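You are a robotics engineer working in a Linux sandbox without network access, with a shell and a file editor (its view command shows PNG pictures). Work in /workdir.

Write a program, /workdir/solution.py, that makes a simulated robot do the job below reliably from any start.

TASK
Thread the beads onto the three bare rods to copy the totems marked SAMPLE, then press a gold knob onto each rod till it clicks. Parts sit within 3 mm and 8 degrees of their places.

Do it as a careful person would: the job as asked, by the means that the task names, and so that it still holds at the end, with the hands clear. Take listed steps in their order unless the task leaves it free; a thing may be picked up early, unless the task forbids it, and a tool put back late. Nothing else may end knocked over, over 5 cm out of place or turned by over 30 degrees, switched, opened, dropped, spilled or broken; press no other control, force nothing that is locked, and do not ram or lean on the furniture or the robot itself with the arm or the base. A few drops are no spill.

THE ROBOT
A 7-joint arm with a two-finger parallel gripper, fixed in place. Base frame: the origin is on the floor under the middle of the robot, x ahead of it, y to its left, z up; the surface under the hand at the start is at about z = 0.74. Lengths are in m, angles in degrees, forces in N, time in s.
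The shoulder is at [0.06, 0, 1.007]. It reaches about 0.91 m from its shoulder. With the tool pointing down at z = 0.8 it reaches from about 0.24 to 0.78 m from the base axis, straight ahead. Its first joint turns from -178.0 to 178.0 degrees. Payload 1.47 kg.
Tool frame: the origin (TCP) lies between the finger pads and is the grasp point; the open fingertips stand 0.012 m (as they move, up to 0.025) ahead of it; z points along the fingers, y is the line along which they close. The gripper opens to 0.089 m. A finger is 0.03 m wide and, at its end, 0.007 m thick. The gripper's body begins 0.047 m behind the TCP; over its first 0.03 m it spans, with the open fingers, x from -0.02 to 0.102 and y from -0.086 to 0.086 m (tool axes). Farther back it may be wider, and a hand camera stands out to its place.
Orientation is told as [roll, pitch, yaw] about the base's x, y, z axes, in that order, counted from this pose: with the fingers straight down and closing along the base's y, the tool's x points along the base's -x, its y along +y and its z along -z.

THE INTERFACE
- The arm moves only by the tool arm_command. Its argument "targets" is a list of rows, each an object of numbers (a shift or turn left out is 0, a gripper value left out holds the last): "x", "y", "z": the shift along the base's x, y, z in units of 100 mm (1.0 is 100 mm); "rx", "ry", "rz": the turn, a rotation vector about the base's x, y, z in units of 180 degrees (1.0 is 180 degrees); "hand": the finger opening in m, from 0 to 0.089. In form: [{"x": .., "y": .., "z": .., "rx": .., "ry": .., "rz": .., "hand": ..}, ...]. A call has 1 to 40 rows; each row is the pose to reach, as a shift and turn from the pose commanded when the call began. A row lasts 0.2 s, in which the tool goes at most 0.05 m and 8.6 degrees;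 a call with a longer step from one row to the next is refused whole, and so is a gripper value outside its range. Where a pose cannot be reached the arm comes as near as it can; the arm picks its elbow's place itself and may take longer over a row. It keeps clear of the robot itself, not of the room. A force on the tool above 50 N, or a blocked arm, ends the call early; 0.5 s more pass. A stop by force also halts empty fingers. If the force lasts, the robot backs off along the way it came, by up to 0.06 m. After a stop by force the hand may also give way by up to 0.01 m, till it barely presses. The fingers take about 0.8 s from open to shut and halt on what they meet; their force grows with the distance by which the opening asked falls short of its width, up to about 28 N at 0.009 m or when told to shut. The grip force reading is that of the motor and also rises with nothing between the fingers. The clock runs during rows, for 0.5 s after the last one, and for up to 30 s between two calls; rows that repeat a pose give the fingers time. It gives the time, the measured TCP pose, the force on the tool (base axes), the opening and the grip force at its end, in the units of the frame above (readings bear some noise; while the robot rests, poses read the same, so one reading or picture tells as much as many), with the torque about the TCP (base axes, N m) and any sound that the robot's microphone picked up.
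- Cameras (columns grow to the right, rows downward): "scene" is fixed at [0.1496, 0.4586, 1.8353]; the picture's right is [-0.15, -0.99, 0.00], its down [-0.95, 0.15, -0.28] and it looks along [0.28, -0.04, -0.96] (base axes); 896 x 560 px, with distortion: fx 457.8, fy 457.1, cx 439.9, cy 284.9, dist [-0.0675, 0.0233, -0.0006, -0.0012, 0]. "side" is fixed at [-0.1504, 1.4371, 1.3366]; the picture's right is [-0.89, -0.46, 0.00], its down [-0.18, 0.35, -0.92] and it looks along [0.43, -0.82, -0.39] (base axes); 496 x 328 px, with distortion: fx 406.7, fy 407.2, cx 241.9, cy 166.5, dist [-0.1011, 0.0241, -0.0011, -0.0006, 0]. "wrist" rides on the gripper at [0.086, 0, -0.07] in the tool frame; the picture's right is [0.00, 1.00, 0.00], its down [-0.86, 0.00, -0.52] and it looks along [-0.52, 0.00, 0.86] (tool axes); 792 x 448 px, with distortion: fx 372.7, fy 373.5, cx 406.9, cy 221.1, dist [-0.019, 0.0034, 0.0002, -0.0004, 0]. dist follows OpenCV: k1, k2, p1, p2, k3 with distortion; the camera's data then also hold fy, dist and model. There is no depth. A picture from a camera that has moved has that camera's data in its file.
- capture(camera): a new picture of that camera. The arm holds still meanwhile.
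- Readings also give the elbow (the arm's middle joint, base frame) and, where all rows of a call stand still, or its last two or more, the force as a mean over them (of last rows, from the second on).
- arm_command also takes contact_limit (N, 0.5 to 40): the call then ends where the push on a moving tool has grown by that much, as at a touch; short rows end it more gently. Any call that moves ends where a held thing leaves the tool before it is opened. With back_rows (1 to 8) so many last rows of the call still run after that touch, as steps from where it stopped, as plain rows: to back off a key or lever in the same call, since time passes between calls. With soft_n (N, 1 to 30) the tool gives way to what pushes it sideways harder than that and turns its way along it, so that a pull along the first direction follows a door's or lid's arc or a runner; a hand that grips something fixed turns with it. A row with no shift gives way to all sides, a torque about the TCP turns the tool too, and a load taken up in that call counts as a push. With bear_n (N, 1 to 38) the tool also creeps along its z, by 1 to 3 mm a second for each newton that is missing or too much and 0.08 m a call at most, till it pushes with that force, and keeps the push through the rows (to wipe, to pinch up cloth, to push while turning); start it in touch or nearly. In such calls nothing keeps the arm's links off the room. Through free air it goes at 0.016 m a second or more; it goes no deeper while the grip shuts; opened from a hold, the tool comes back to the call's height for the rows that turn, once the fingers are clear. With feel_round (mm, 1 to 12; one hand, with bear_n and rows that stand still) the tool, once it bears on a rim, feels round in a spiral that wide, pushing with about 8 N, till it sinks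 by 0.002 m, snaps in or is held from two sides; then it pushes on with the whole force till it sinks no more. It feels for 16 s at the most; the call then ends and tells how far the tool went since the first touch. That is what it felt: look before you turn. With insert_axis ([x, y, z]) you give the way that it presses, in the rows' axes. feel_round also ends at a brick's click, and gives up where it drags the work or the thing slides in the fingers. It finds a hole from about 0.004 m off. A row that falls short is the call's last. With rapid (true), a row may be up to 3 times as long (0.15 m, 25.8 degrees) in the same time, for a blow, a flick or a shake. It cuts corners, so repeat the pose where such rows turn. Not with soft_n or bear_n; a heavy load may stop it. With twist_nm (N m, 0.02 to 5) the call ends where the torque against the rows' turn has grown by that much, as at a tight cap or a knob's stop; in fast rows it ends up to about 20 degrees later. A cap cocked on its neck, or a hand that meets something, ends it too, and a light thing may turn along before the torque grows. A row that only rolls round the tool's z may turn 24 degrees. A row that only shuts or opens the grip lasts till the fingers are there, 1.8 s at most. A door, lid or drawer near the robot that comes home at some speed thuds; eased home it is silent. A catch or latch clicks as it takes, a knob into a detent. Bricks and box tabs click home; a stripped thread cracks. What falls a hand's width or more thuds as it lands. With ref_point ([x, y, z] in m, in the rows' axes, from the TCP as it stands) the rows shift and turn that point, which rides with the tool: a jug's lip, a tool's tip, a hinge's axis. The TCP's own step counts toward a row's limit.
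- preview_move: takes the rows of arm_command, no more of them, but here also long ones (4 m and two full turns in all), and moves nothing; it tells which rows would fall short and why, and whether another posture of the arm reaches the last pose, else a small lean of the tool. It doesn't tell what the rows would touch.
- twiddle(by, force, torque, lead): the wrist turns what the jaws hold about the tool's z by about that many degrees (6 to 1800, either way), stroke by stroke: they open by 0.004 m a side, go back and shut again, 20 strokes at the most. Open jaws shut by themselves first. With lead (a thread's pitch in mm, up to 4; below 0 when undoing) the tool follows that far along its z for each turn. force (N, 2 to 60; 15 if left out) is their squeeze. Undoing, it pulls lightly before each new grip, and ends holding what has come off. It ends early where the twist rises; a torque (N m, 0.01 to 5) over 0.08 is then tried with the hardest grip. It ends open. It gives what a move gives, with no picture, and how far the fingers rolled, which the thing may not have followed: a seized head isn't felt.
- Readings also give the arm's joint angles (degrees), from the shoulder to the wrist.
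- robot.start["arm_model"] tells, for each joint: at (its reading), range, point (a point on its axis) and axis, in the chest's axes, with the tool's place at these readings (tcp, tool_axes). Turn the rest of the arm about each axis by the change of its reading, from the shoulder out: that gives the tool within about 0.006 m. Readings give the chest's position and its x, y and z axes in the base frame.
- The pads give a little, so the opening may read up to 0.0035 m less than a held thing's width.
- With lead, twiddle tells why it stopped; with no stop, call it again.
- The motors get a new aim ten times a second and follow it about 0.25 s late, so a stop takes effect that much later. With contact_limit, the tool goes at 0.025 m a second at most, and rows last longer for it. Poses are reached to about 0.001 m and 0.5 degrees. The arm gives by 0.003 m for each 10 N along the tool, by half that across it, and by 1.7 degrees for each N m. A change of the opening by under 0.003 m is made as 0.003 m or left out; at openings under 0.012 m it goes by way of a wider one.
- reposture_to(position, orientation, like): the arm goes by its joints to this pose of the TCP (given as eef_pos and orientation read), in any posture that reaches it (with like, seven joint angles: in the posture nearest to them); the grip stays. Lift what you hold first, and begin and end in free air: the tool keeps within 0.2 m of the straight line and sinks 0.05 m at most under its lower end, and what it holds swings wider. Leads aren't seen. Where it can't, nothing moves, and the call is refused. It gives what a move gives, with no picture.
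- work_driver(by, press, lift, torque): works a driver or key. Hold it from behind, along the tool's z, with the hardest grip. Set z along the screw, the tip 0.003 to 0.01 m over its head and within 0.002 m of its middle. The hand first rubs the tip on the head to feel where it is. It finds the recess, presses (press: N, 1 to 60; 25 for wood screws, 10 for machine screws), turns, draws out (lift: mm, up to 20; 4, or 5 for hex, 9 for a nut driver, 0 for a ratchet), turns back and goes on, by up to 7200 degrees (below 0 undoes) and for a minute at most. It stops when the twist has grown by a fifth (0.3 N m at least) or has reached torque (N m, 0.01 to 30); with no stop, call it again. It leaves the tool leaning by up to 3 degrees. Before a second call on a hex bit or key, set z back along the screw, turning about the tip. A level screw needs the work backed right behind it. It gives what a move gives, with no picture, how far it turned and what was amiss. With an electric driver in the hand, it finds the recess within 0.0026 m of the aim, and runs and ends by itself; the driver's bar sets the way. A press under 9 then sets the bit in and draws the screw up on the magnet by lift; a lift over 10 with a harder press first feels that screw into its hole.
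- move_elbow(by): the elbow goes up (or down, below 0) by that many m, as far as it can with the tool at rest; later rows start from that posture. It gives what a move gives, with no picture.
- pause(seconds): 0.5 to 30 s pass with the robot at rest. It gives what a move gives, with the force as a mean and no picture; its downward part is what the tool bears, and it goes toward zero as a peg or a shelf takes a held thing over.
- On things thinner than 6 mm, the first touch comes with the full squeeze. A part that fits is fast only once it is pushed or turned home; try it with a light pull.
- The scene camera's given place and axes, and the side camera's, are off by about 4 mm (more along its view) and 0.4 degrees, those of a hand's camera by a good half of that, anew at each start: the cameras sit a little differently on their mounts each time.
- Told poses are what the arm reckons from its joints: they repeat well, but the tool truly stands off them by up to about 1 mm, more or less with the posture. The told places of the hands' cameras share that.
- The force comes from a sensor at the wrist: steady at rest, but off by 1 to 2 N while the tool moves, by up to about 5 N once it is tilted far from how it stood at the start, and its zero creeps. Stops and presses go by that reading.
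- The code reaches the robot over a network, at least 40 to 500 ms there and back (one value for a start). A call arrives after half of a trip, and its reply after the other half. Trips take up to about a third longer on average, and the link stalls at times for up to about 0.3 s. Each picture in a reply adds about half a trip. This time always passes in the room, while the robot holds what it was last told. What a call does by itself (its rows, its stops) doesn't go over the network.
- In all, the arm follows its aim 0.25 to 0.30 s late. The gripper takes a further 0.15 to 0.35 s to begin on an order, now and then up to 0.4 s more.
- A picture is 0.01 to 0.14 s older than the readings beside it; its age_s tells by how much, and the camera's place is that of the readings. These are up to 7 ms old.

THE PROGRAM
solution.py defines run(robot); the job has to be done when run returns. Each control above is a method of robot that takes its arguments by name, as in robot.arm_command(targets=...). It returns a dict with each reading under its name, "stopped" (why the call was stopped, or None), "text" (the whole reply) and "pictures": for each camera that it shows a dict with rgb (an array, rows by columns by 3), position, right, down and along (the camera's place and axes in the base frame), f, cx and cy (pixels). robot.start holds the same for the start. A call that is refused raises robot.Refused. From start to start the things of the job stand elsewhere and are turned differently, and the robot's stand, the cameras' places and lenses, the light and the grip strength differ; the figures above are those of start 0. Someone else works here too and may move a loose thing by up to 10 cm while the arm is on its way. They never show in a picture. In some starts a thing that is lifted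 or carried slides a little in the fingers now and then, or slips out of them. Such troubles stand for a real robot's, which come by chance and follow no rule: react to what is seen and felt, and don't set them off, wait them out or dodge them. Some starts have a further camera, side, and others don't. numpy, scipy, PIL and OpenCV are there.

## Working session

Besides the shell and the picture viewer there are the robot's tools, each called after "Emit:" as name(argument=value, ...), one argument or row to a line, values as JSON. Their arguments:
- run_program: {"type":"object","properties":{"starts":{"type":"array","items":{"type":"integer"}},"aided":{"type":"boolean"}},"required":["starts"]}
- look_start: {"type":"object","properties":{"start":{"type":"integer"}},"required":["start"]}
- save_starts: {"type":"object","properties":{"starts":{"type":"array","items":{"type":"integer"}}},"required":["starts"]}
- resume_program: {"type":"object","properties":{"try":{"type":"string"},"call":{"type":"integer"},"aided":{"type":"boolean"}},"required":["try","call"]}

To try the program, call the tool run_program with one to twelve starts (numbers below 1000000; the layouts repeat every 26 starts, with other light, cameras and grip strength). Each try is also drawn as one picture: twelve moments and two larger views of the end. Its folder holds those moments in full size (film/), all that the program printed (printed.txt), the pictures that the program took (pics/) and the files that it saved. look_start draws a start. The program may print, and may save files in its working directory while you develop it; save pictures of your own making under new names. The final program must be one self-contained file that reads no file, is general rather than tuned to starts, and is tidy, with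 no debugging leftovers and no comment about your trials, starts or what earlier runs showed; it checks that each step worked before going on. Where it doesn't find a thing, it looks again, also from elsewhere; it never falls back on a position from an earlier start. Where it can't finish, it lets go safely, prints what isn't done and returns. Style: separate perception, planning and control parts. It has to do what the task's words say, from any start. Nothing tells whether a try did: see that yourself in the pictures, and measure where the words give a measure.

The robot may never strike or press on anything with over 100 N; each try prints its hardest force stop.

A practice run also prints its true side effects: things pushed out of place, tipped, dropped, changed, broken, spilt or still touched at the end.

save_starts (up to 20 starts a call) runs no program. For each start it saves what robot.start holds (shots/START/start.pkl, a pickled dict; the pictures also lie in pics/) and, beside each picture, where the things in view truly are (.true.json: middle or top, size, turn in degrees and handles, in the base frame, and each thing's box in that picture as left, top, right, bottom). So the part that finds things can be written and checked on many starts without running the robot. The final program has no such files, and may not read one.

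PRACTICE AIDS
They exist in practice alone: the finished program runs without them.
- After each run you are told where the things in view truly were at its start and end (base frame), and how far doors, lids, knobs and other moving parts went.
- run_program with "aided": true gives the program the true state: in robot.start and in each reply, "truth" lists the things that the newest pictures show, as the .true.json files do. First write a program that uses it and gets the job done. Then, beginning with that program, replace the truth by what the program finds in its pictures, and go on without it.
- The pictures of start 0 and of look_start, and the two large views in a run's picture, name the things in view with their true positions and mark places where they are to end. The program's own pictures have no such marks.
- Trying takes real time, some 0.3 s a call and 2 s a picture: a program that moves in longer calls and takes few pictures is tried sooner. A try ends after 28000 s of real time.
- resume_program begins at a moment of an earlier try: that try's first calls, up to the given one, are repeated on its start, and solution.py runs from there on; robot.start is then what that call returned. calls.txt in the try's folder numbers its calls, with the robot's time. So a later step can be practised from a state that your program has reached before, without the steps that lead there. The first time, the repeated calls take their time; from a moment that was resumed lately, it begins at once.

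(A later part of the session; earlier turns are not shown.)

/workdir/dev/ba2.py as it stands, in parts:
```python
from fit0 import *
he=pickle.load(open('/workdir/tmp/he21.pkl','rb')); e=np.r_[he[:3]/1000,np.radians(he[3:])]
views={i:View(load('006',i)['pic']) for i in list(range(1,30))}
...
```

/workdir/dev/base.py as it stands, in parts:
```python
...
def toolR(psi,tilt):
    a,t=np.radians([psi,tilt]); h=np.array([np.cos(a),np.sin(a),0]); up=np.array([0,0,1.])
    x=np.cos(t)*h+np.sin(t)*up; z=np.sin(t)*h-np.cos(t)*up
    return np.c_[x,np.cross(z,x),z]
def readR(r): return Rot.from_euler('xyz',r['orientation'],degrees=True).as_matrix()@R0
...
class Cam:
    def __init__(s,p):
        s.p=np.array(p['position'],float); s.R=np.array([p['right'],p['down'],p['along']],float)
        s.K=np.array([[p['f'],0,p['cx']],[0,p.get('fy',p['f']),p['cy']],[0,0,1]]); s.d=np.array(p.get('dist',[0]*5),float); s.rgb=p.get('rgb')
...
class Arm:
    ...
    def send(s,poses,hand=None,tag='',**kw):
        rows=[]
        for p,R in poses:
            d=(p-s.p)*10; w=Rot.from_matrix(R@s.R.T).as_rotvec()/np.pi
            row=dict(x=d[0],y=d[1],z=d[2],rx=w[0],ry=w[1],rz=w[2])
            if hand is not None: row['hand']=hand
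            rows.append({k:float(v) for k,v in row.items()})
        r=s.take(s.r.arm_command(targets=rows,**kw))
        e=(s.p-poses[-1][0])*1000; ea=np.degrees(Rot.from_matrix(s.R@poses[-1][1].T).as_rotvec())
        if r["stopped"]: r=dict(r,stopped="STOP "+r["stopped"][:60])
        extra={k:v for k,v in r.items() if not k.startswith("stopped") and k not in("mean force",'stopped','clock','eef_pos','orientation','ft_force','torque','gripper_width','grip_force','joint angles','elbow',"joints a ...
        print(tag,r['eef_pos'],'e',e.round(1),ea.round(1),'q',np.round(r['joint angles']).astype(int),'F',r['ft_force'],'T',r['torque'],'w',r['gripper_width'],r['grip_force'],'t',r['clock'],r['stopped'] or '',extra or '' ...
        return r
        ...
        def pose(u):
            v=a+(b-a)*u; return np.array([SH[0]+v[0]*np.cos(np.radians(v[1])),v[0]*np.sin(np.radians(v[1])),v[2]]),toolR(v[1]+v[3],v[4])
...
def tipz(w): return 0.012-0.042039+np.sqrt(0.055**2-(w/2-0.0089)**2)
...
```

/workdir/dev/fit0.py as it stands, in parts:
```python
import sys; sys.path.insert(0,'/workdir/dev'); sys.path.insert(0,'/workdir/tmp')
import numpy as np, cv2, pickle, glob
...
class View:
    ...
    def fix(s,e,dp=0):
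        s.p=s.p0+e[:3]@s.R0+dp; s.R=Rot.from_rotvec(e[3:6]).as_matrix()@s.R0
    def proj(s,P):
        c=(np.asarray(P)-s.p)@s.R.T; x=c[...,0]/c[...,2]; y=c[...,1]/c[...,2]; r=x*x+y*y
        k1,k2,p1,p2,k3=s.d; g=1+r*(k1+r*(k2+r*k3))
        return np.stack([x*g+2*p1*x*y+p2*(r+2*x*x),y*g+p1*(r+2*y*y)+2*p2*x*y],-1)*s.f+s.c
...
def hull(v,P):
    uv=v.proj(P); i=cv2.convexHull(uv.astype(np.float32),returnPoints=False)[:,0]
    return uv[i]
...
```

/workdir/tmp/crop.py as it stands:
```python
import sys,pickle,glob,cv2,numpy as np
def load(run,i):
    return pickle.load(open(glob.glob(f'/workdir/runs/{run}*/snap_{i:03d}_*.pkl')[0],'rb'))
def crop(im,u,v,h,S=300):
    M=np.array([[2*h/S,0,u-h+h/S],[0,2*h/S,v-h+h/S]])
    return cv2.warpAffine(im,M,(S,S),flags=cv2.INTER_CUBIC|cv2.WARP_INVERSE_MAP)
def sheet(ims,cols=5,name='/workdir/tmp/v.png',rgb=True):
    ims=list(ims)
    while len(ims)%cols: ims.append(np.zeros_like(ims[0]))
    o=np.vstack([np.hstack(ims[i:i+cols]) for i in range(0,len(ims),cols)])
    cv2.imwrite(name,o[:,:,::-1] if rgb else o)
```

View /workdir/tmp/v.png

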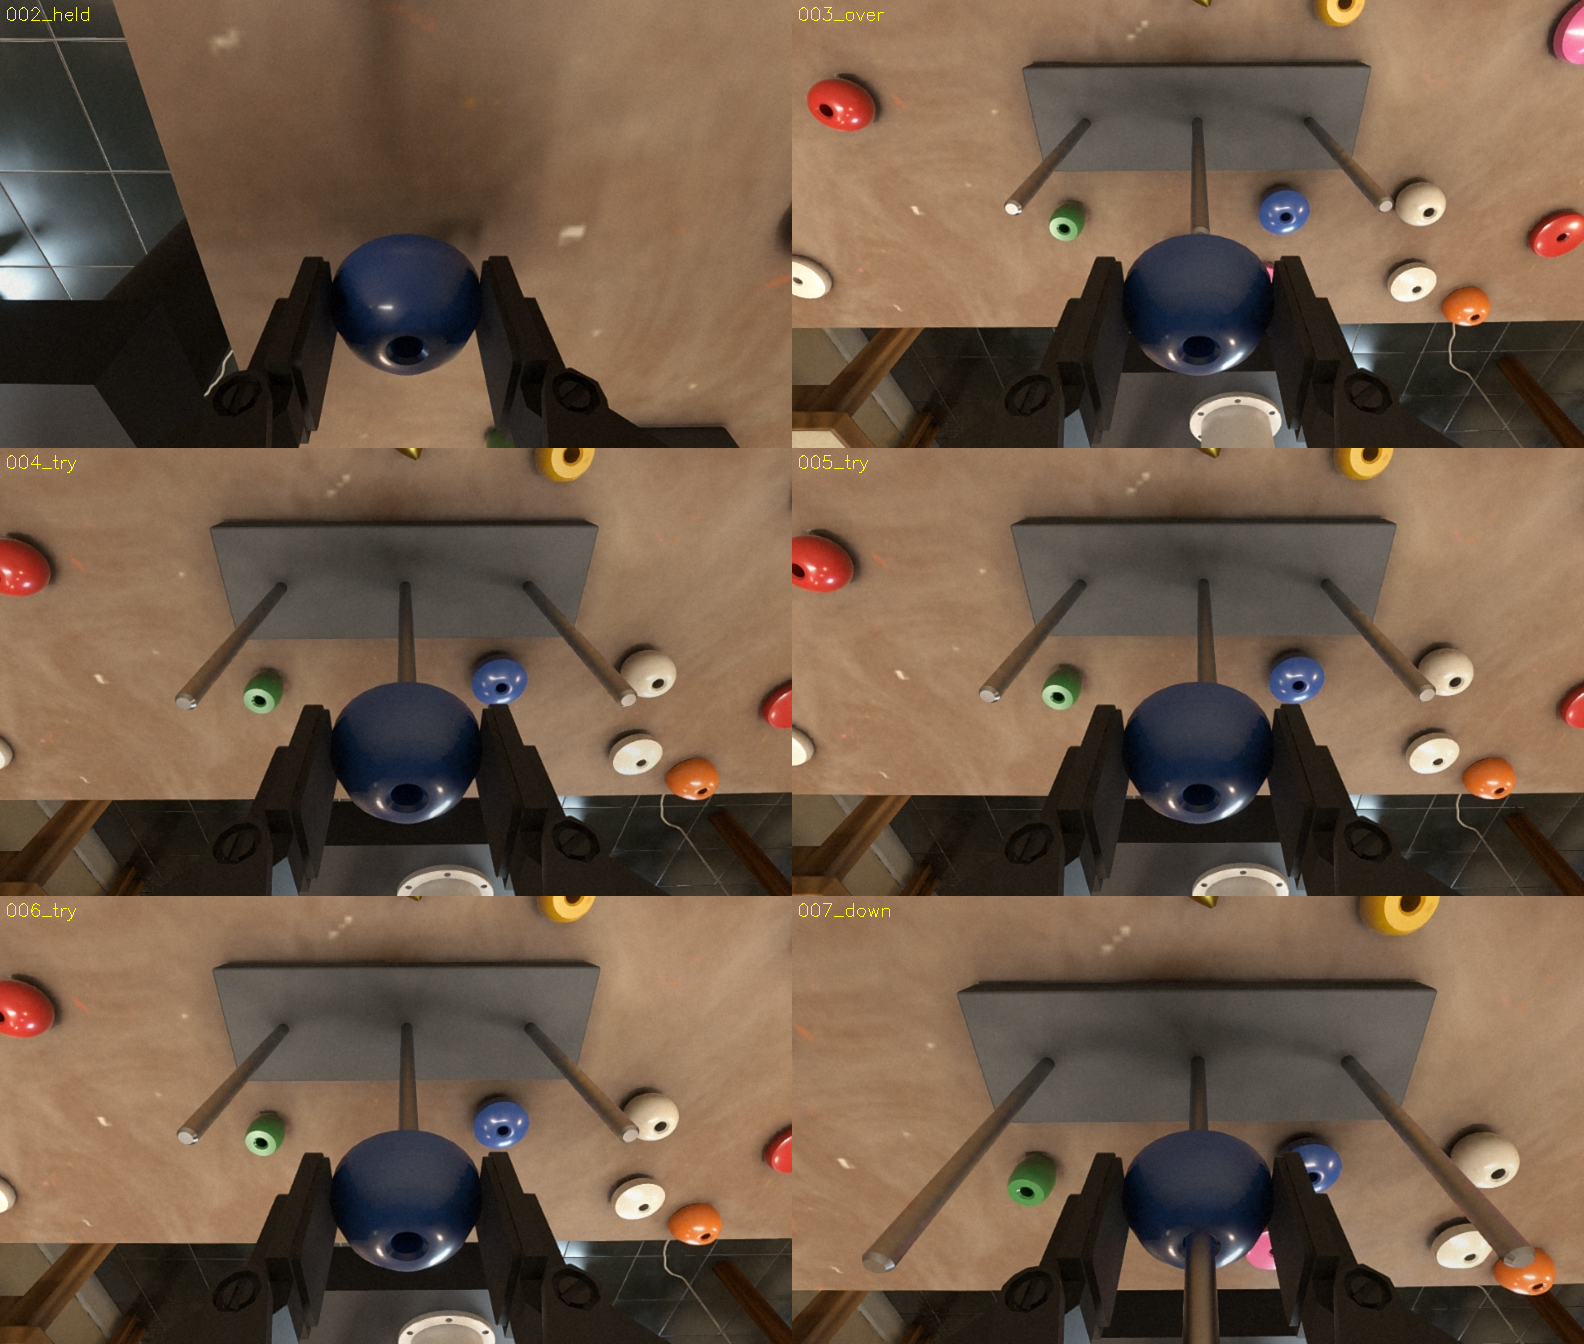

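```bash
cd /workdir; cat > tmp/fing.py <<'E'
import sys; sys.path.insert(0,'/workdir/dev')
from fit0 import *
from base import readR,tipz
he=pickle.load(open('/workdir/tmp/he21.pkl','rb')); e=np.r_[he[:3]/1000,np.radians(he[3:])]
def boxes(w):
    t=tipz(w); h=w/2
    b=[[(-.0155,.0155),(h,h+.008),(t-.04,t)],[(-.0155,.0155),(h,h+.014),(t-.04,t-.017)],[(-.017,.017),(h-.002,h+.034),(t-.072,t-.04)],[(-.017,.017),(0.012,h+.042),(-.06,t-.055)]]
    return b+[[x,(-y[1],-y[0]),z] for x,y,z in b]
ims=[]
for i in (30,31,32,33):
    d=load('006',i); v=View(d['pic']); v.fix(e); r=d['read']; R=readR(r); p=np.array(r['eef_pos']); w=r['gripper_width']
    im=(255*(v.rgb/255.)**0.6).astype(np.uint8)
    for b in boxes(w):
        P=np.array([[x,y,z] for x in b[0] for y in b[1] for z in b[2]])@R.T+p
        cv2.polylines(im,[hull(v,P).round().astype(np.int32)],True,(0,255,255),1)
    cv2.putText(im,str(w),(5,20),0,0.6,(255,255,0),1); ims.append(im)
sheet(ims,2)
for s in range(26):
    d=pickle.load(open(f'/workdir/shots/{s}/start.pkl','rb')); R=readR(d); p=np.array(d['eef_pos']); c=d['pictures']['wrist']
    import json
    T=[t for t in json.load(open(f'/workdir/shots/{s}/pics/000_scene.true.json'))['things'] if 'base' in t['name']]
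    print(s,((c['position']-p)@R).round(4),(c['along']@R).round(2),c['rgb'].shape[:2],c['f'],d['pictures']['scene']['position'].round(2),T[0]['centre'] if T else '',T[0]['yaw'] if T else '',p)
E
python3 tmp/fing.py; ls runs/007*/pics | head -4; cat runs/007*/pics/$(ls runs/007*/pics | grep json | tail -1); head -5 runs/007*/calls.txt | cut -c1-300
```

```text
0 [ 0.0849  0.0001 -0.0702] [-0.52 -0.    0.86] (448, 792) 372.7 [0.15 0.46 1.84] [0.259, 0.347, 0.829] 81.0 [0.2624 0.2727 1.0189]
1 [ 0.086   0.0001 -0.0706] [-0.52 -0.    0.86] (448, 792) 372.7 [0.13 0.43 1.89] [0.269, 0.481, 0.829] -45.0 [0.4723 0.2476 1.0704]
2 [ 0.0849 -0.0003 -0.0706] [-0.52 -0.    0.86] (448, 792) 372.7 [0.14 0.26 1.81] [0.34, 0.481, 0.829] -45.0 [-0.0958  0.4092  1.0589]
3 [ 0.0863 -0.0005 -0.0706] [-0.52 -0.    0.86] (448, 792) 372.7 [0.24 0.53 1.82] [0.386, 0.49, 0.829] -137.0 [0.0718 0.4866 1.0267]
4 [ 0.0864  0.0007 -0.0704] [-0.52 -0.    0.86] (448, 792) 372.7 [0.8  0.05 1.77] [0.475, 0.042, 0.829] -89.0 [0.451  0.105  1.0321]
5 [ 0.0861 -0.0006 -0.0705] [-0.52 -0.    0.86] (448, 792) 372.7 [0.7  0.14 1.77] [0.437, 0.3, 0.829] -88.0 [0.3672 0.3869 1.0751]
6 [ 0.0849 -0.0001 -0.0705] [-0.52 -0.    0.86] (448, 792) 372.7 [ 0.38 -0.03  1.78] [0.398, 0.375, 0.829] 121.0 [0.194  0.3893 1.087 ]
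7 [ 0.085  -0.0005 -0.0701] [-0.52 -0.    0.86] (448, 792) 372.7 [0.6  0.22 1.84] [0.539, 0.088, 0.829] -89.0 [ 0.4414 -0.1385  1.0446]
8 [ 0.0865 -0.     -0.0703] [-0.52 -0.    0.86] (448, 792) 372.7 [0.35 0.14 1.87] [0.737, 0.215, 0.829] -136.0 [0.4321 0.3136 1.0542]
9 [ 0.0863  0.0008 -0.0703] [-0.52  0.    0.86] (448, 792) 372.7 [0.36 0.27 1.82] [0.398, 0.411, 0.829] 133.0 [0.2837 0.2707 1.0281]
10 [ 0.0863  0.0003 -0.0703] [-0.52 -0.    0.86] (448, 792) 372.7 [-0.08  0.46  1.79] [0.27, 0.457, 0.829] -39.0 [0.4704 0.2521 0.9871]
11 [ 0.0853  0.0006 -0.0704] [-0.52 -0.    0.86] (448, 792) 372.7 [ 0.44 -0.09  1.79] [0.508, 0.167, 0.829] -99.0 [0.4232 0.1095 1.0265]
12 [ 0.086   0.0008 -0.0705] [-0.52 -0.    0.86] (448, 792) 372.7 [0.32 0.15 1.77] [0.298, 0.351, 0.829] -133.0 [0.1831 0.3224 1.0218]
13 [ 0.0853 -0.0011 -0.0707] [-0.52  0.    0.86] (448, 792) 372.7 [0.22 0.18 1.75] [0.464, 0.124, 0.829] 176.0 [ 0.4677 -0.2575  1.0141]
14 [ 0.0851 -0.0004 -0.0704] [-0.52  0.    0.86] (448, 792) 372.7 [ 0.39 -0.03  1.8 ] [0.556, -0.026, 0.829] 5.0 [ 0.3551 -0.3756  1.0927]
15 [ 0.085  -0.0005 -0.0707] [-0.52  0.    0.86] (448, 792) 372.7 [ 0.63 -0.17  1.78] [0.48, 0.05, 0.829] -90.0 [0.4502 0.1069 1.0173]
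16 [ 0.0847 -0.0005 -0.0704] [-0.52  0.    0.86] (448, 792) 372.7 [0.57 0.61 1.77] [0.417, 0.333, 0.829] -81.0 [0.3047 0.4159 1.0852]
17 [ 0.0855 -0.0008 -0.0705] [-0.52 -0.    0.86] (448, 792) 372.7 [0.04 0.51 1.81] [0.377, 0.516, 0.829] -108.0 [0.3997 0.3541 1.0759]
18 [ 0.0861  0.0007 -0.0705] [-0.52 -0.    0.86] (448, 792) 372.7 [0.3  0.56 1.81] [0.441, 0.213, 0.829] -92.0 [ 0.4359 -0.1548  1.0013]
19 [ 0.0862 -0.0005 -0.0706] [-0.52  0.    0.86] (448, 792) 372.7 [ 0.46 -0.1   1.83] [0.53, 0.1, 0.829] -90.0 [0.3157 0.3574 1.0614]
20 [ 0.0856  0.0004 -0.0702] [-0.52 -0.    0.86] (448, 792) 372.7 [0.16 0.18 2.18] [0.381, 0.305, 0.829] 49.0 [0.3701 0.3822 1.0495]
21 [ 0.0857  0.0005 -0.0704] [-0.52  0.    0.86] (448, 792) 372.7 [0.79 0.13 1.86] [0.48, 0.05, 0.829] -90.0 [0.4512 0.1046 1.0132]
22 [ 0.0864 -0.0008 -0.0706] [-0.52 -0.    0.86] (448, 792) 372.7 [0.23 0.01 1.81] [0.732, -0.118, 0.829] -3.0 [0.3439 0.2553 0.991 ]
23 [ 0.0856  0.0005 -0.0705] [-0.52 -0.    0.86] (448, 792) 372.7 [0.46 0.4  1.85] [0.499, 0.266, 0.829] -52.0 [0.1837 0.3842 1.0103]
24 [ 0.0856  0.0008 -0.0701] [-0.52 -0.    0.86] (448, 792) 372.7 [0.12 0.05 2.16] [0.53, 0.1, 0.829] -90.0 [0.3902 0.146  1.0437]
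25 [ 0.0853  0.0001 -0.0705] [-0.52  0.    0.86] (448, 792) 372.7 [0.05 0.31 1.78] [0.343, 0.368, 0.829] -43.0 [0.3834 0.2597 1.061 ]
000_scene.json
000_scene.png
000_side.json
000_side.png
{"position": [0.5652, 0.062, 1.0709], "right": [0.1215, -0.9925, -0.0014], "down": [-0.8514, -0.105, 0.5139], "along": [-0.5102, -0.0612, -0.8578], "f": 372.7, "cx": 406.9, "cy": 221.1, "fy": 373.5, "dist": [-0.019, 0.0034, 0.0002, -0.0004, 0], "model": "radial", "age_s": 0.051}1 3.3 s arm_command
2 4.3 s arm_command
3 6.7 s arm_command
4 8.5 s arm_command
5 10.1 s arm_command
```

View /workdir/tmp/v.png

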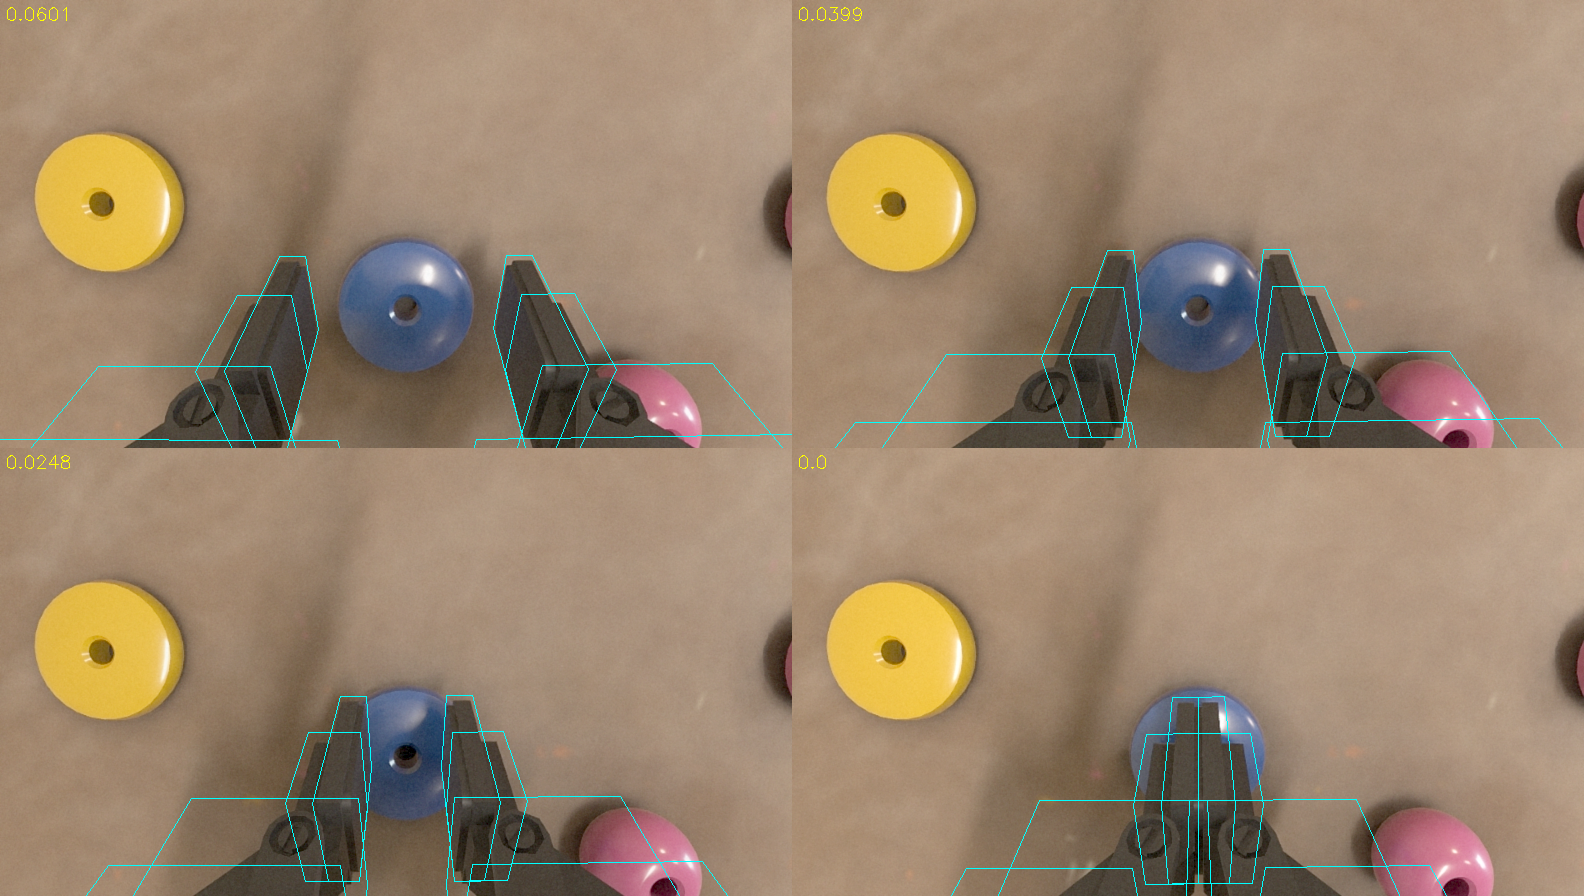

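```bash
cd /workdir; cat > tmp/top.py <<'E'
import sys,json; sys.path.insert(0,'/workdir/dev')
from fit0 import *
ims=[]
X,Y=np.meshgrid(np.arange(1.25,-0.45,-0.005),np.arange(1.15,-0.85,-0.005),indexing='ij')
for s in range(26):
    d=pickle.load(open(f'/workdir/shots/{s}/start.pkl','rb')); v=View(d['pictures']['scene'])
    q=v.proj(np.dstack([X,Y,X*0+0.74])).astype(np.float32); im=cv2.remap(v.rgb,q[...,0],q[...,1],cv2.INTER_LINEAR)
    c=v.p+v.R[2]*(0.74-v.p[2])/v.R[2,2]; a0=np.degrees(np.arctan2(c[1],c[0]-0.06))
    T=np.array([t['centre'] for t in json.load(open(f'/workdir/shots/{s}/pics/000_scene.true.json'))['things']])
    a=np.degrees(np.arctan2(T[:,1],T[:,0]-0.06)); print(s,c.round(2),round(a0),(a.min()-a0).round(),(a.max()-a0).round())
    o=(int(1.15/0.005),int((1.25-0.06)/0.005))
    for r in (0.2,0.725): cv2.circle(im,o,int(r/0.005),(0,255,255),1)
    cv2.putText(im,str(s),(5,20),0,0.6,(255,255,0),1); ims.append(im)
sheet(ims[:20],5)
E
python3 tmp/top.py
```

```text
0 [0.46 0.41 0.74] 45 -58.0 25.0
1 [0.22 0.46 0.74] 70 -46.0 24.0
2 [0.35 0.45 0.74] 57 -36.0 33.0
3 [0.23 0.5  0.74] 72 -38.0 35.0
4 [0.41 0.13 0.74] 21 -51.0 26.0
5 [0.42 0.32 0.74] 42 -50.0 31.0
6 [0.37 0.43 0.74] 54 -43.0 38.0
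7 [0.59 0.08 0.74] 9 -38.0 30.0
8 [0.5  0.31 0.74] 35 -30.0 48.0
9 [0.41 0.37 0.74] 47 -36.0 37.0
10 [0.35 0.44 0.74] 56 -41.0 42.0
11 [0.57 0.14 0.74] 16 -45.0 31.0
12 [0.43 0.42 0.74] 49 -32.0 38.0
13 [0.55 0.03 0.74] 3 -37.0 50.0
14 [ 0.51 -0.08  0.74] -10 -32.0 57.0
15 [0.5  0.08 0.74] 10 -53.0 41.0
16 [0.44 0.35 0.74] 42 -53.0 26.0
17 [0.35 0.45 0.74] 58 -43.0 42.0
18 [0.6  0.19 0.74] 20 -37.0 40.0
19 [0.51 0.1  0.74] 13 -45.0 44.0
20 [0.45 0.29 0.74] 36 -40.0 51.0
21 [0.55 0.13 0.74] 15 -63.0 45.0
22 [ 0.54 -0.04  0.74] -5 -44.0 46.0
23 [0.47 0.29 0.74] 35 -46.0 47.0
24 [0.57 0.12 0.74] 14 -37.0 40.0
25 [0.45 0.45 0.74] 50 -38.0 41.0
```

View /workdir/tmp/v.png

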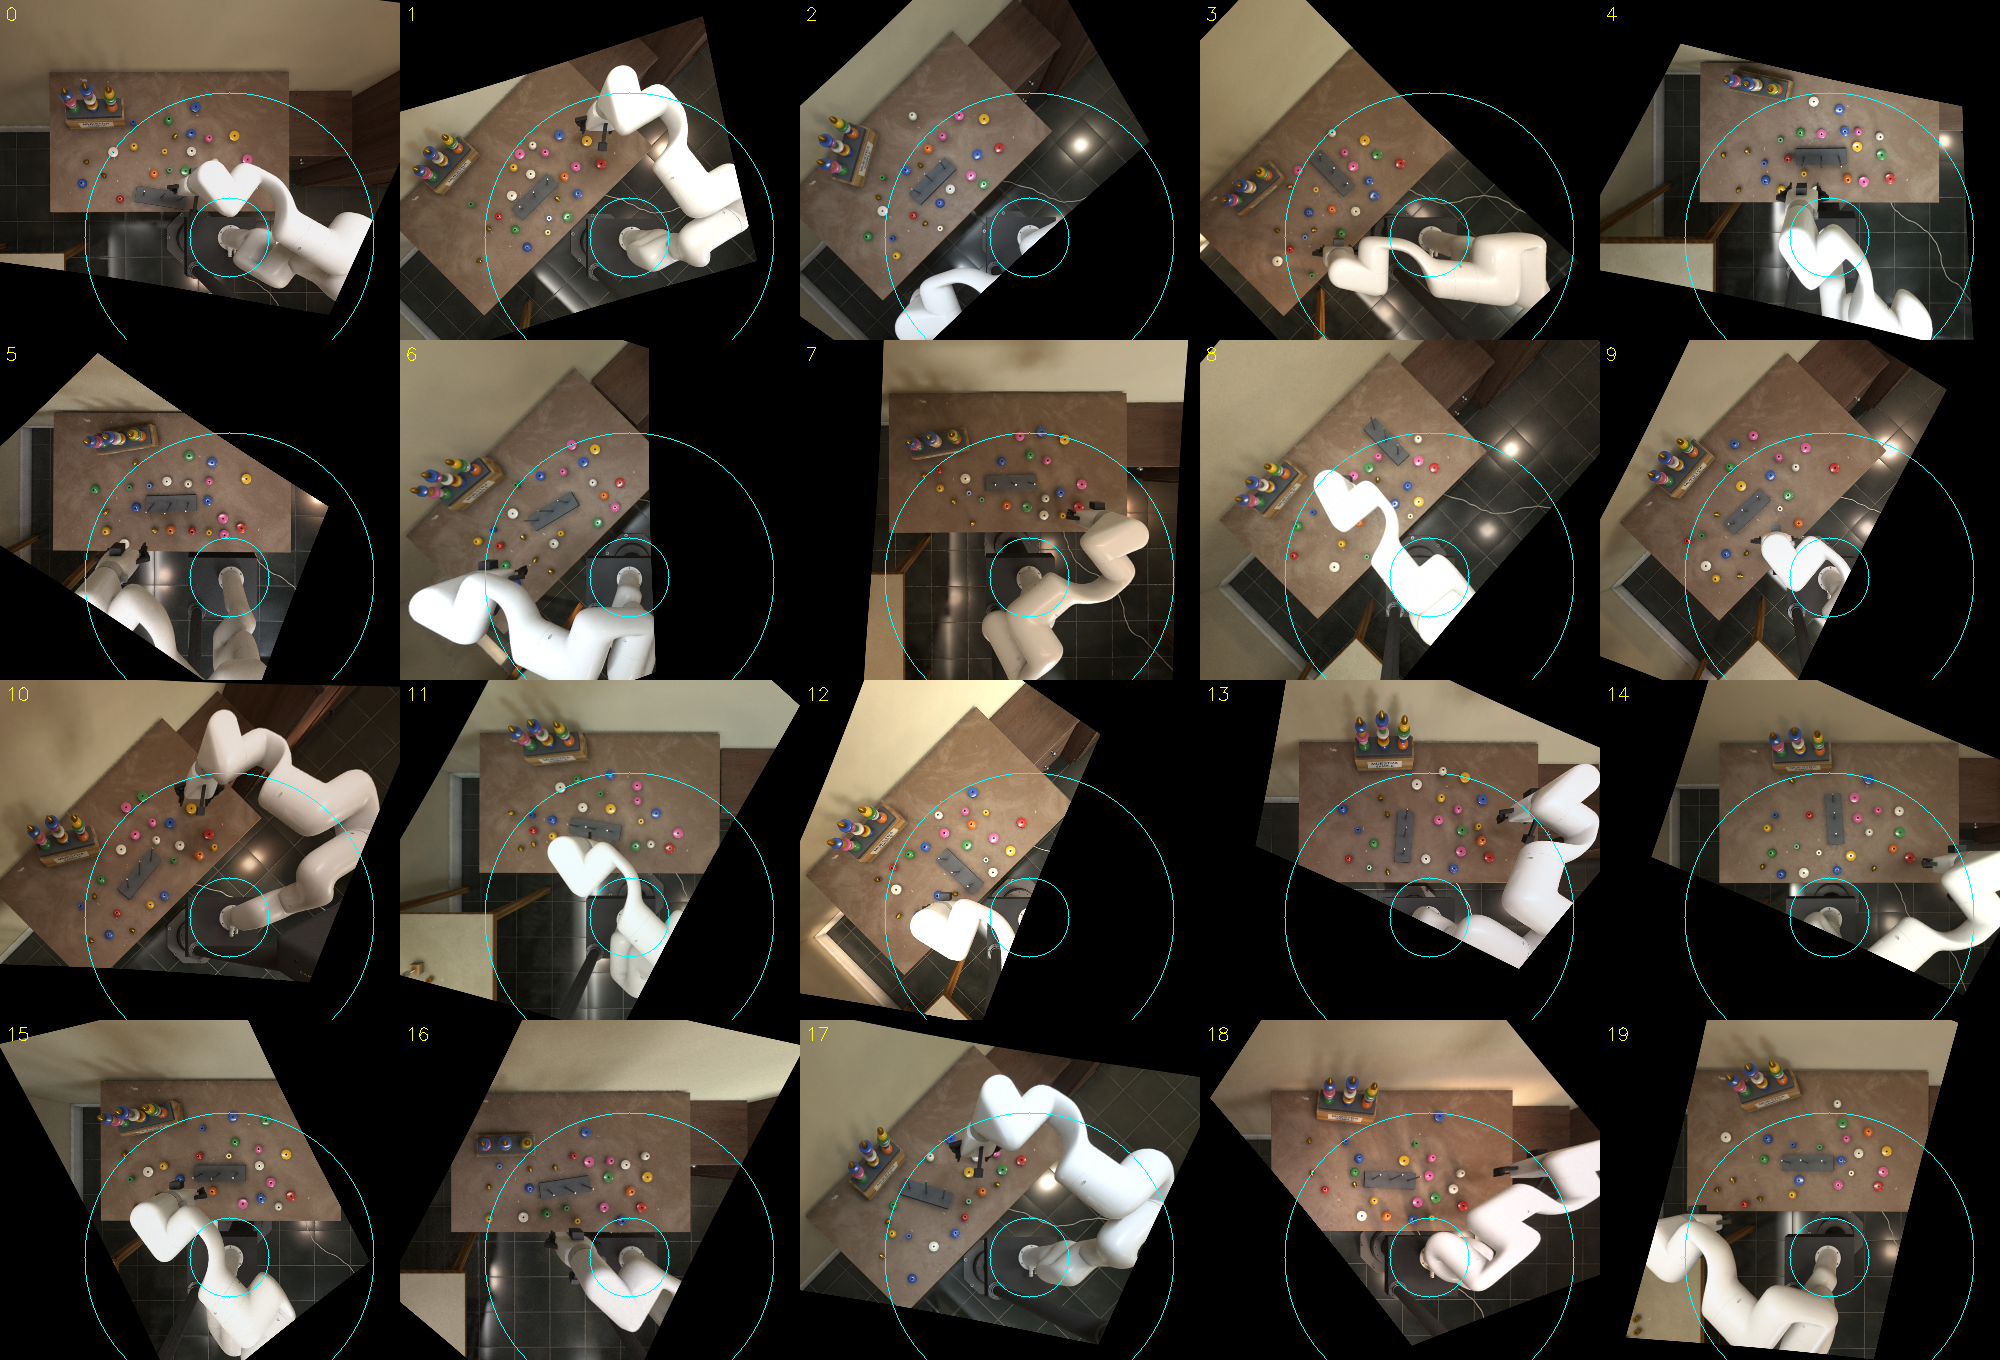

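```bash
mkdir -p /workdir/src && cd /workdir/src && cat > 00_head.py <<'E'
"""Copies the sample totems: threads the beads onto the rods and presses the knobs on.

Lengths are in m, angles in degrees and places in the robot's base frame, unless noted.
"""
from dataclasses import dataclass, field, replace

import cv2
import numpy as np
from scipy.ndimage import gaussian_filter1d
from scipy.spatial.transform import Rotation

# ======================================================================================
# Geometry
# ======================================================================================

UP = np.array([0.0, 0.0, 1.0])
TABLE_Z = 0.74
SHOULDER = np.array([0.06, 0.0, 1.007])
FULL_OPENING = 0.089


class Trouble(Exception):
    """A step did not work out."""


def unit(v):
    return v / np.linalg.norm(v, axis=-1, keepdims=True)


def wrap(angle):
    return (angle + 180.0) % 360.0 - 180.0


def sind(angle):
    return np.sin(np.radians(angle))


def cosd(angle):
    return np.cos(np.radians(angle))


def level(heading):
    """The level unit vector with this heading."""
    return np.array([cosd(heading), sind(heading), 0.0])


def heading_of(v):
    return float(np.degrees(np.arctan2(v[1], v[0])))


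def angle_between(a, b):
    return float(np.degrees(np.arccos(np.clip(unit(a) @ unit(b), -1.0, 1.0))))


def azimuth(p):
    return heading_of(p - SHOULDER)


def radius(p):
    return float(np.hypot(*(p - SHOULDER)[:2]))


def around_shoulder(r, heading, z):
    return np.r_[(SHOULDER + r * level(heading))[:2], z]


def at_height(p, z):
    return np.array([p[0], p[1], z])


def turned(rotation_vector):
    return cv2.Rodrigues(np.asarray(rotation_vector, float))[0]


def box_corners(low, high):
    return np.array([[x, y, z] for x in (low[0], high[0]) for y in (low[1], high[1])
                     for z in (low[2], high[2])])


@dataclass(frozen=True, eq=False)
class Pose:
    """A pose of the tool.

    The camera side of the hand heads `turn` degrees to the left of straight outward.
    A positive `tilt` raises the camera and points the fingers that way; `roll` leans
    the hand about its heading.
    """
    p: np.ndarray
    turn: float = 0.0
    tilt: float = 0.0
    roll: float = 0.0

    @classmethod
    def headed(cls, p, heading, tilt=0.0, roll=0.0):
        return cls(p, wrap(heading - azimuth(p)), tilt, roll)

    @classmethod
    def from_axes(cls, p, axes, near_turn):
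        heading, tilt, roll = Rotation.from_matrix(axes * [1, -1, -1]).as_euler("ZXY", degrees=True)[[0, 2, 1]]
        return cls(p, near_turn + wrap(heading - azimuth(p) - near_turn), -tilt, roll)

    @property
    def heading(self):
        return azimuth(self.p) + self.turn

    @property
    def axes(self):
        return (turned(UP * np.radians(self.heading)) @ turned([np.radians(self.roll), 0, 0])
                @ turned([0, -np.radians(self.tilt), 0])) * [1, -1, -1]

    def moved_to(self, p):
        """The same orientation at another place."""
        return replace(self, p=p, turn=self.turn + wrap(azimuth(self.p) - azimuth(p)))

    def shifted(self, by):
        return self.moved_to(self.p + by)

    def blend(self, other, share):
        """A pose on the way to another, swinging round the shoulder."""
        a, b = (np.array([radius(q.p), azimuth(q.p), q.p[2], q.turn, q.tilt, q.roll]) for q in (self, other))
        mix = a + (b - a) * share
        return Pose(around_shoulder(*mix[:3]), *mix[3:])

    def span(self, other):
        """The length and the angle of the way to another pose."""
        arc = np.radians(azimuth(other.p) - azimuth(self.p)) * max(radius(self.p), radius(other.p))
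        length = np.linalg.norm([radius(other.p) - radius(self.p), arc, other.p[2] - self.p[2]])
        angle = np.hypot(other.heading - self.heading, other.tilt - self.tilt) + abs(other.roll - self.roll)
        return length, angle


def tool_axes(reading):
    return Rotation.from_euler("xyz", reading["orientation"], degrees=True).as_matrix() * [-1, 1, -1]
E
cd /workdir; cat > tmp/t.py <<'E'
import sys; sys.path.insert(0,'/workdir/dev')
exec(open('/workdir/src/00_head.py').read())
import base,pickle
q=Pose(np.array([.4,.2,.9]),130,-40,0); print(np.abs(q.axes-base.toolR(q.heading,-40)).max())
q=Pose(np.array([.4,.2,.9]),130,50,12); print(Pose.from_axes(q.p,q.axes,100))
for s in range(26):
    d=pickle.load(open(f'shots/{s}/start.pkl','rb')); print(s,d['joint angles'],d['elbow'],round(Pose.from_axes(np.array(d['eef_pos']),tool_axes(d),-d['joint angles'][6]).turn))
E
python3 tmp/t.py; grep -h "" runs/010*/printed.txt | cut -c1-330 | tail -32
```

```text
1.1102230246251565e-16
Pose(p=array([0.4, 0.2, 0.9]), turn=np.float64(130.0), tilt=np.float64(50.0), roll=np.float64(12.000000000000018))
0 [53.3, -27.1, 0.1, 134.1, 0.0, 73.0, -126.6] [0.0081, -0.0689, 1.2919] 127
1 [28.1, 0.4, 2.9, 99.5, 0.0, 80.1, -149.0] [0.1071, 0.0281, 1.3] 149
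2 [109.8, -8.1, 1.0, 110.7, 0.2, 77.4, -69.2] [0.056, 0.01, 1.3041] 69
3 [88.2, 1.6, 0.4, 105.3, 0.0, 73.2, -91.4] [0.062, 0.06, 1.2981] 91
4 [95.4, -40.1, -60.9, 118.9, -34.4, 84.5, -134.7] [0.1221, -0.164, 1.248] 165
5 [50.5, 3.1, 1.0, 95.6, 0.1, 81.5, -128.4] [0.1029, 0.0528, 1.297] 128
6 [70.2, -12.9, 0.7, 110.8, 0.1, 82.1, -109.1] [0.055, -0.0128, 1.3039] 109
7 [-103.3, -42.4, 60.9, 116.4, 36.1, 88.0, 128.3] [0.146, 0.163, 1.2409] -160
8 [38.1, 1.4, 2.1, 101.0, -0.1, 77.7, -139.8] [0.1059, 0.038, 1.2991] 140
9 [50.0, -24.8, 0.4, 130.9, 0.2, 74.0, -129.8] [0.0109, -0.0579, 1.2951] 130
10 [22.7, 1.6, 9.0, 111.8, -0.3, 66.7, -148.1] [0.1121, 0.0309, 1.2979] 148
11 [89.3, -40.8, -54.9, 124.4, -32.5, 83.2, -133.6] [0.1011, -0.1691, 1.249] 163
12 [70.1, -25.9, -0.9, 132.7, -0.2, 73.3, -110.5] [0.033, -0.076, 1.2929] 111
13 [-28.9, 0.9, -3.4, 108.1, 0.0, 71.0, 147.6] [0.108, -0.03, 1.299] -148
14 [-51.6, 0.1, -0.2, 96.2, 0.0, 83.7, 128.1] [0.0929, -0.0421, 1.3001] -128
15 [95.6, -40.4, -62.0, 121.0, -35.2, 82.5, -134.1] [0.1232, -0.166, 1.246] 165
16 [58.3, 0.9, 1.2, 96.5, 0.0, 82.6, -120.6] [0.0889, 0.0489, 1.2989] 120
17 [44.7, 2.3, 1.5, 96.3, -0.1, 81.3, -133.8] [0.1051, 0.046, 1.2979] 134
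18 [-110.2, -50.6, 64.6, 121.7, 44.3, 86.9, 120.1] [0.178, 0.1829, 1.2102] -158
19 [53.5, -7.8, 0.8, 109.8, 0.2, 78.0, -125.7] [0.0671, 0.01, 1.3041] 125
20 [48.5, 2.5, 2.6, 100.5, -0.2, 77.0, -128.9] [0.1007, 0.0499, 1.297] 129
21 [95.4, -40.6, -62.4, 121.5, -35.6, 82.0, -134.3] [0.122, -0.1671, 1.245] 165
22 [44.0, -17.8, -1.9, 131.1, -0.6, 66.7, -137.5] [0.0329, -0.0289, 1.302] 138
23 [73.0, -14.1, -0.8, 124.5, -0.2, 69.6, -107.7] [0.0551, -0.0201, 1.304] 108
24 [73.9, -31.6, -39.2, 126.1, -19.8, 79.9, -137.2] [0.0591, -0.123, 1.2781] 156
25 [42.3, -12.6, -3.1, 114.7, -0.8, 77.8, -140.5] [0.053, -0.0109, 1.3041] 141
line [0.4804, 0.1359, 0.9377] e [-0.1  0.2  0.9] [-0.2 -0.2  0.1] q [ 11  -4   7 126   0  57 -72] F [-2.4, -0.9, 9.2] T [-0.05, 0.0, 0.0] w 0.0 22.0 t 86.8  
depth 0.23613242729136896
line [0.4806, 0.136, 0.9375] e [0.2 0.1 0.8] [-0.2 -0.3 -0. ] q [ 11  -4   7 126   0  57 -72] F [-2.3, -1.0, 10.2] T [-0.05, -0.01, 0.0] w 0.0 21.6 t 87.8  
depth 0.43613242729134694
line [0.4812, 0.1361, 0.9375] e [0.6 0.1 1. ] [ 0.4 -0.2 -0. ] q [ 10  -3   7 126   1  57 -73] F [-1.9, -1.2, 10.1] T [-0.03, 0.01, 0.0] w 0.0 21.8 t 88.8  
depth 0.43613242729134694
line [0.4813, 0.1364, 0.9372] e [0.1 0.3 0.7] [-0.1 -0.2 -0. ] q [ 11  -3   7 126   0  57 -72] F [-1.0, -0.9, 11.4] T [-0.05, -0.03, 0.0] w 0.0 21.6 t 89.8  
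depth 0.7361324272913139
line [0.4815, 0.1363, 0.9372] e [ 0.2 -0.1  1. ] [-0.   0.3  0.1] q [ 10  -3   7 125   1  58 -73] F [-1.3, -0.2, 13.1] T [0.0, -0.03, -0.01] w 0.0 22.1 t 90.8  
depth 0.7361324272913139
line [0.4813, 0.1361, 0.9367] e [-0.2 -0.2  0.5] [ 0.  0. -0.] q [ 10  -3   7 126   0  57 -72] F [-6.3, -2.4, 17.0] T [-0.08, 0.1, -0.01] w 0.0 21.9 t 91.8  {'heard': 'snap'}
depth 1.2361324272913699
snap 3 in
clock: 91.8
eef_pos: [0.4813, 0.1361, 0.9367]
orientation: [0.0, 0.0, -90.0]
ft_force: [-6.3, -2.4, 17.0]
torque: [-0.08, 0.1, -0.01]
gripper_width: 0.0
grip_force: 21.9
joint angles: [10.5, -3.1, 7.3, 125.7, 0.4, 57.4, -72.5]
elbow: [0.0939, 0.013, 1.3021]
joints allow a turn about the tool's z of: [240.0, -100.0]
chest position: [-0.0004, -0.0, 1.007]
chest axes: [[1.0, 0.0, 0.0004], [0.0, 1.0, 0.0001], [-0.0004, -0.0001, 1.0]]
heard: snap
line [0.4813, 0.1361, 0.9367] e [0. 0. 1.] [ 0.  0. -0.] q [ 10  -3   7 126   0  57 -72] F [-5.7, -2.2, 16.3] T [-0.07, 0.06, 0.0] w 0.0 21.9 t 93.0  
depth 1.2361324272913699
line [0.4814, 0.1361, 0.9367] e [0.1 0.  1. ] [ 0.  -0.1 -0. ] q [ 10  -3   7 126   0  57 -72] F [-6.5, -2.4, 18.0] T [-0.07, 0.08, -0.01] w 0.0 21.1 t 94.0  
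depth 1.2361324272913699
line [0.4785, 0.135, 0.9673] e [ -1.8  -0.5 -10.6] [-0.   0.5 -0. ] q [ 10  -5   7 122   1  63 -73] F [-0.3, -0.2, 0.0] T [0.04, -0.04, 0.0] w 0.0 21.5 t 95.2  
snap 4 back
```

```bash
cd /workdir; df -h . | tail -1; du -sh runs/007*; ls runs/007*/pics | tr '\n' ' '; python3 - <<'E'
import sys; sys.path.insert(0,'tmp')
from crop import *
import glob
a=load('007',1)['pic']['rgb']; f=sorted(glob.glob('runs/007*/pics/*wrist.png'))[1]; b=cv2.imread(f)[:,:,::-1]; print(f,np.abs(a.astype(int)-b).max())
E
ls runs/007*; nproc; free -g | head -2; python3 -c "import cv2,scipy,numpy,sys;print(cv2.__version__,scipy.__version__,numpy.__version__,sys.version)"
```

```text
/dev/vda        252G  1.7G   80G   3% /
42M	runs/007_start21
000_scene.json 000_scene.png 000_side.json 000_side.png 000_wrist.json 000_wrist.png 009_wrist.json 009_wrist.png 011_wrist.json 011_wrist.png 015_wrist.json 015_wrist.png 018_wrist.json 018_wrist.png 023_wrist.json 023_wrist.png 028_wrist.json 028_wrist.png 034_wrist.json 034_wrist.png 038_wrist.json 038_wrist.png 045_wrist.json 045_wrist.png 047_wrist.json 047_wrist.png 051_wrist.json 051_wrist.png 055_wrist.json 055_wrist.png 059_wrist.json 059_wrist.png 064_wrist.json 064_wrist.png 070_wrist.json 070_wrist.png 074_wrist.json 074_wrist.png 081_wrist.json 081_wrist.png 083_wrist.json 083_wrist.png 087_wrist.json 087_wrist.png 091_wrist.json 091_wrist.png 095_wrist.json 095_wrist.png 102_wrist.json 102_wrist.png 105_wrist.json 105_wrist.png 107_wrist.json 107_wrist.png runs/007_start21/pics/009_wrist.png 0
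calls.txt
film
film.png
pics
printed.txt
snap_001_held0.pkl
snap_002_held.pkl
snap_003_over.pkl
snap_004_try.pkl
snap_005_try.pkl
snap_006_try.pkl
snap_007_down.pkl
snap_008_after.pkl
snap_009_held0.pkl
snap_010_held.pkl
snap_011_over.pkl
snap_012_try.pkl
snap_013_try.pkl
snap_014_try.pkl
snap_015_down.pkl
snap_016_after.pkl
snap_017_held0.pkl
snap_018_held.pkl
snap_019_over.pkl
snap_020_try.pkl
snap_021_try.pkl
snap_022_down.pkl
snap_023_after.pkl
snap_024_end.pkl
solution.py
2
               total        used        free      shared  buff/cache   available
Mem:               3           0           3           0           0           3
4.12.0 1.16.1 2.3.5 3.13.15 (main, Aug  5 2026, 12:25:43) [GCC 15.3.0]
```

```bash
cd /workdir/src && cat > 40_control.py <<'E'


# ======================================================================================
# Control
# ======================================================================================

ROW_LENGTH, ROW_ANGLE, MOST_ROWS = 0.045, 8.0, 40


def steps_along(route, step=ROW_LENGTH):
    """The poses, one for each row, that lead along a route with a soft start and stop."""
    poses = []
    for a, b in zip(route, route[1:]):
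        length, angle = a.span(b)
        count = int(np.ceil(max(length / step, angle / ROW_ANGLE, 1e-6)))
        shares = (np.arange(count) + 0.5) / count if count > 1 else []
        poses += [a.blend(b, share) for share in shares] + [b]
    return poses


class Arm:
    """Moves the arm and keeps track of the pose that it was last told."""

    def __init__(self, robot):
        self.robot = robot
        self.reading = robot.start
        self.pose = Pose(np.array(robot.start["eef_pos"]), -robot.start["joint angles"][6])
        self._adopt_measured_pose()

    @property
    def position(self):
        return np.array(self.reading["eef_pos"])

    @property
    def axes(self):
        return tool_axes(self.reading)

    @property
    def opening(self):
        return self.reading["gripper_width"]

    @property
    def force(self):
        return np.array(self.reading["ft_force"])

    def _adopt_measured_pose(self):
        self.told_p, self.told_axes = self.position, self.axes
        self.pose = Pose.from_axes(self.told_p, self.told_axes, self.pose.turn)

    def _rows(self, poses, hand=None):
        rows = []
        for pose in poses:
            shift = (pose.p - self.told_p) * 10
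            turn = Rotation.from_matrix(pose.axes @ self.told_axes.T).as_rotvec() / np.pi
            rows.append(dict(zip(("x", "y", "z", "rx", "ry", "rz"), map(float, (*shift, *turn)))))
            if hand is not None:
                rows[-1]["hand"] = float(np.clip(hand, 0.0, FULL_OPENING))
        return rows

    def _send(self, poses, hand=None, loaded=False, **options):
        """One call. Tells whether the tool came to its last pose."""
        self.reading = self.robot.arm_command(targets=self._rows(poses, hand), **options)
        goal = poses[-1]
        miss = self.position - goal.p
        twist = Rotation.from_matrix(self.axes @ goal.axes.T).as_rotvec()
        arrived = np.linalg.norm(miss) < 0.003 and np.linalg.norm(twist) < np.radians(1.5)
        if self.reading["stopped"] or not (arrived or loaded):
            self.pose = goal
            self._adopt_measured_pose()
            return False
        trust = 0.3 if arrived and not loaded else 0.0
        self.pose, self.told_p, self.told_axes = goal, goal.p + trust * miss, turned(trust * twist) @ goal.axes
        return True

    def follow(self, route, hand=None, step=ROW_LENGTH):
        """Goes through free air by these poses."""
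        poses = steps_along([self.pose] + route, step) + route[-1:]
        for i in range(0, len(poses), MOST_ROWS):
            if not self._send(poses[i:i + MOST_ROWS], hand):
                raise Trouble(self.reading["stopped"] or "the arm fell short of its goal")

    def reposture(self, pose):
        """Goes to a pose in the plain posture, with the elbow up and the wrist unwound."""
        orientation = Rotation.from_matrix(pose.axes * [-1, 1, -1]).as_euler("xyz", degrees=True)
        like = [azimuth(pose.p), -20.0, 0.0, 110.0, 0.0, 80.0, -pose.turn]
        self.reading = self.robot.reposture_to(position=pose.p.tolist(), orientation=orientation.tolist(), like=like)
        self.pose = pose
        self._adopt_measured_pose()

    def picture(self):
        return self.robot.capture(camera="wrist")["pictures"]["wrist"]
E
cat > /workdir/dev/rec.py <<'E'


class Recorder:
    def __init__(s,robot):
        import pickle; s.r=robot; s.start=robot.start; s.Refused=robot.Refused; s.f=open('log.pkl','wb'); s.pk=pickle; s.put('start',{},robot.start)
    def put(s,name,kw,r):
        r=dict(r); r.pop('text',None) if name=='arm_command' else None
        if r.get('pictures'): r['pictures']={k:dict(v,rgb=cv2.imencode('.png',v['rgb'],[cv2.IMWRITE_PNG_COMPRESSION,1])[1]) for k,v in r['pictures'].items()}
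        s.pk.dump((name,kw,r),s.f); s.f.flush()
    def __getattr__(s,name):
        def call(**kw):
            try: r=getattr(s.r,name)(**kw)
            except s.r.Refused as e:
                s.put(name,kw,{'refused':str(e)}); raise
            s.put(name,kw,r); return r
        return call
_run=run
def run(robot): _run(Recorder(robot))
E
cat > /workdir/dev/exp_survey.py <<'E'

def run(robot):
    arm=Arm(robot); c=robot.start['pictures']['scene']; a0=azimuth(c['position']+c['along']*(TABLE_Z-c['position'][2])/c['along'][2])
    arm.follow([arm.pose.moved_to(at_height(arm.pose.p,1.13))],hand=0)
    side=1 if azimuth(arm.pose.p)>a0 else -1
    poses=[Pose(around_shoulder(0.34,min(a0+side*a,112),1.10),0,35) for a in (48,0,-48)]+[Pose(around_shoulder(0.50,min(a0-side*a,112),1.13),0,60) for a in (54,18,-18,-54)]
    arm.reposture(poses[0]); print(arm.reading['joint angles'],arm.reading['clock'],arm.position-poses[0].p)
    for q in poses:
        arm.follow([q]); arm.picture()
    print(arm.reading['joint angles'],arm.reading['clock'])
E
cd /workdir; cat src/00_head.py src/40_control.py dev/exp_survey.py dev/rec.py > solution.py
```

```text
(no output)
```

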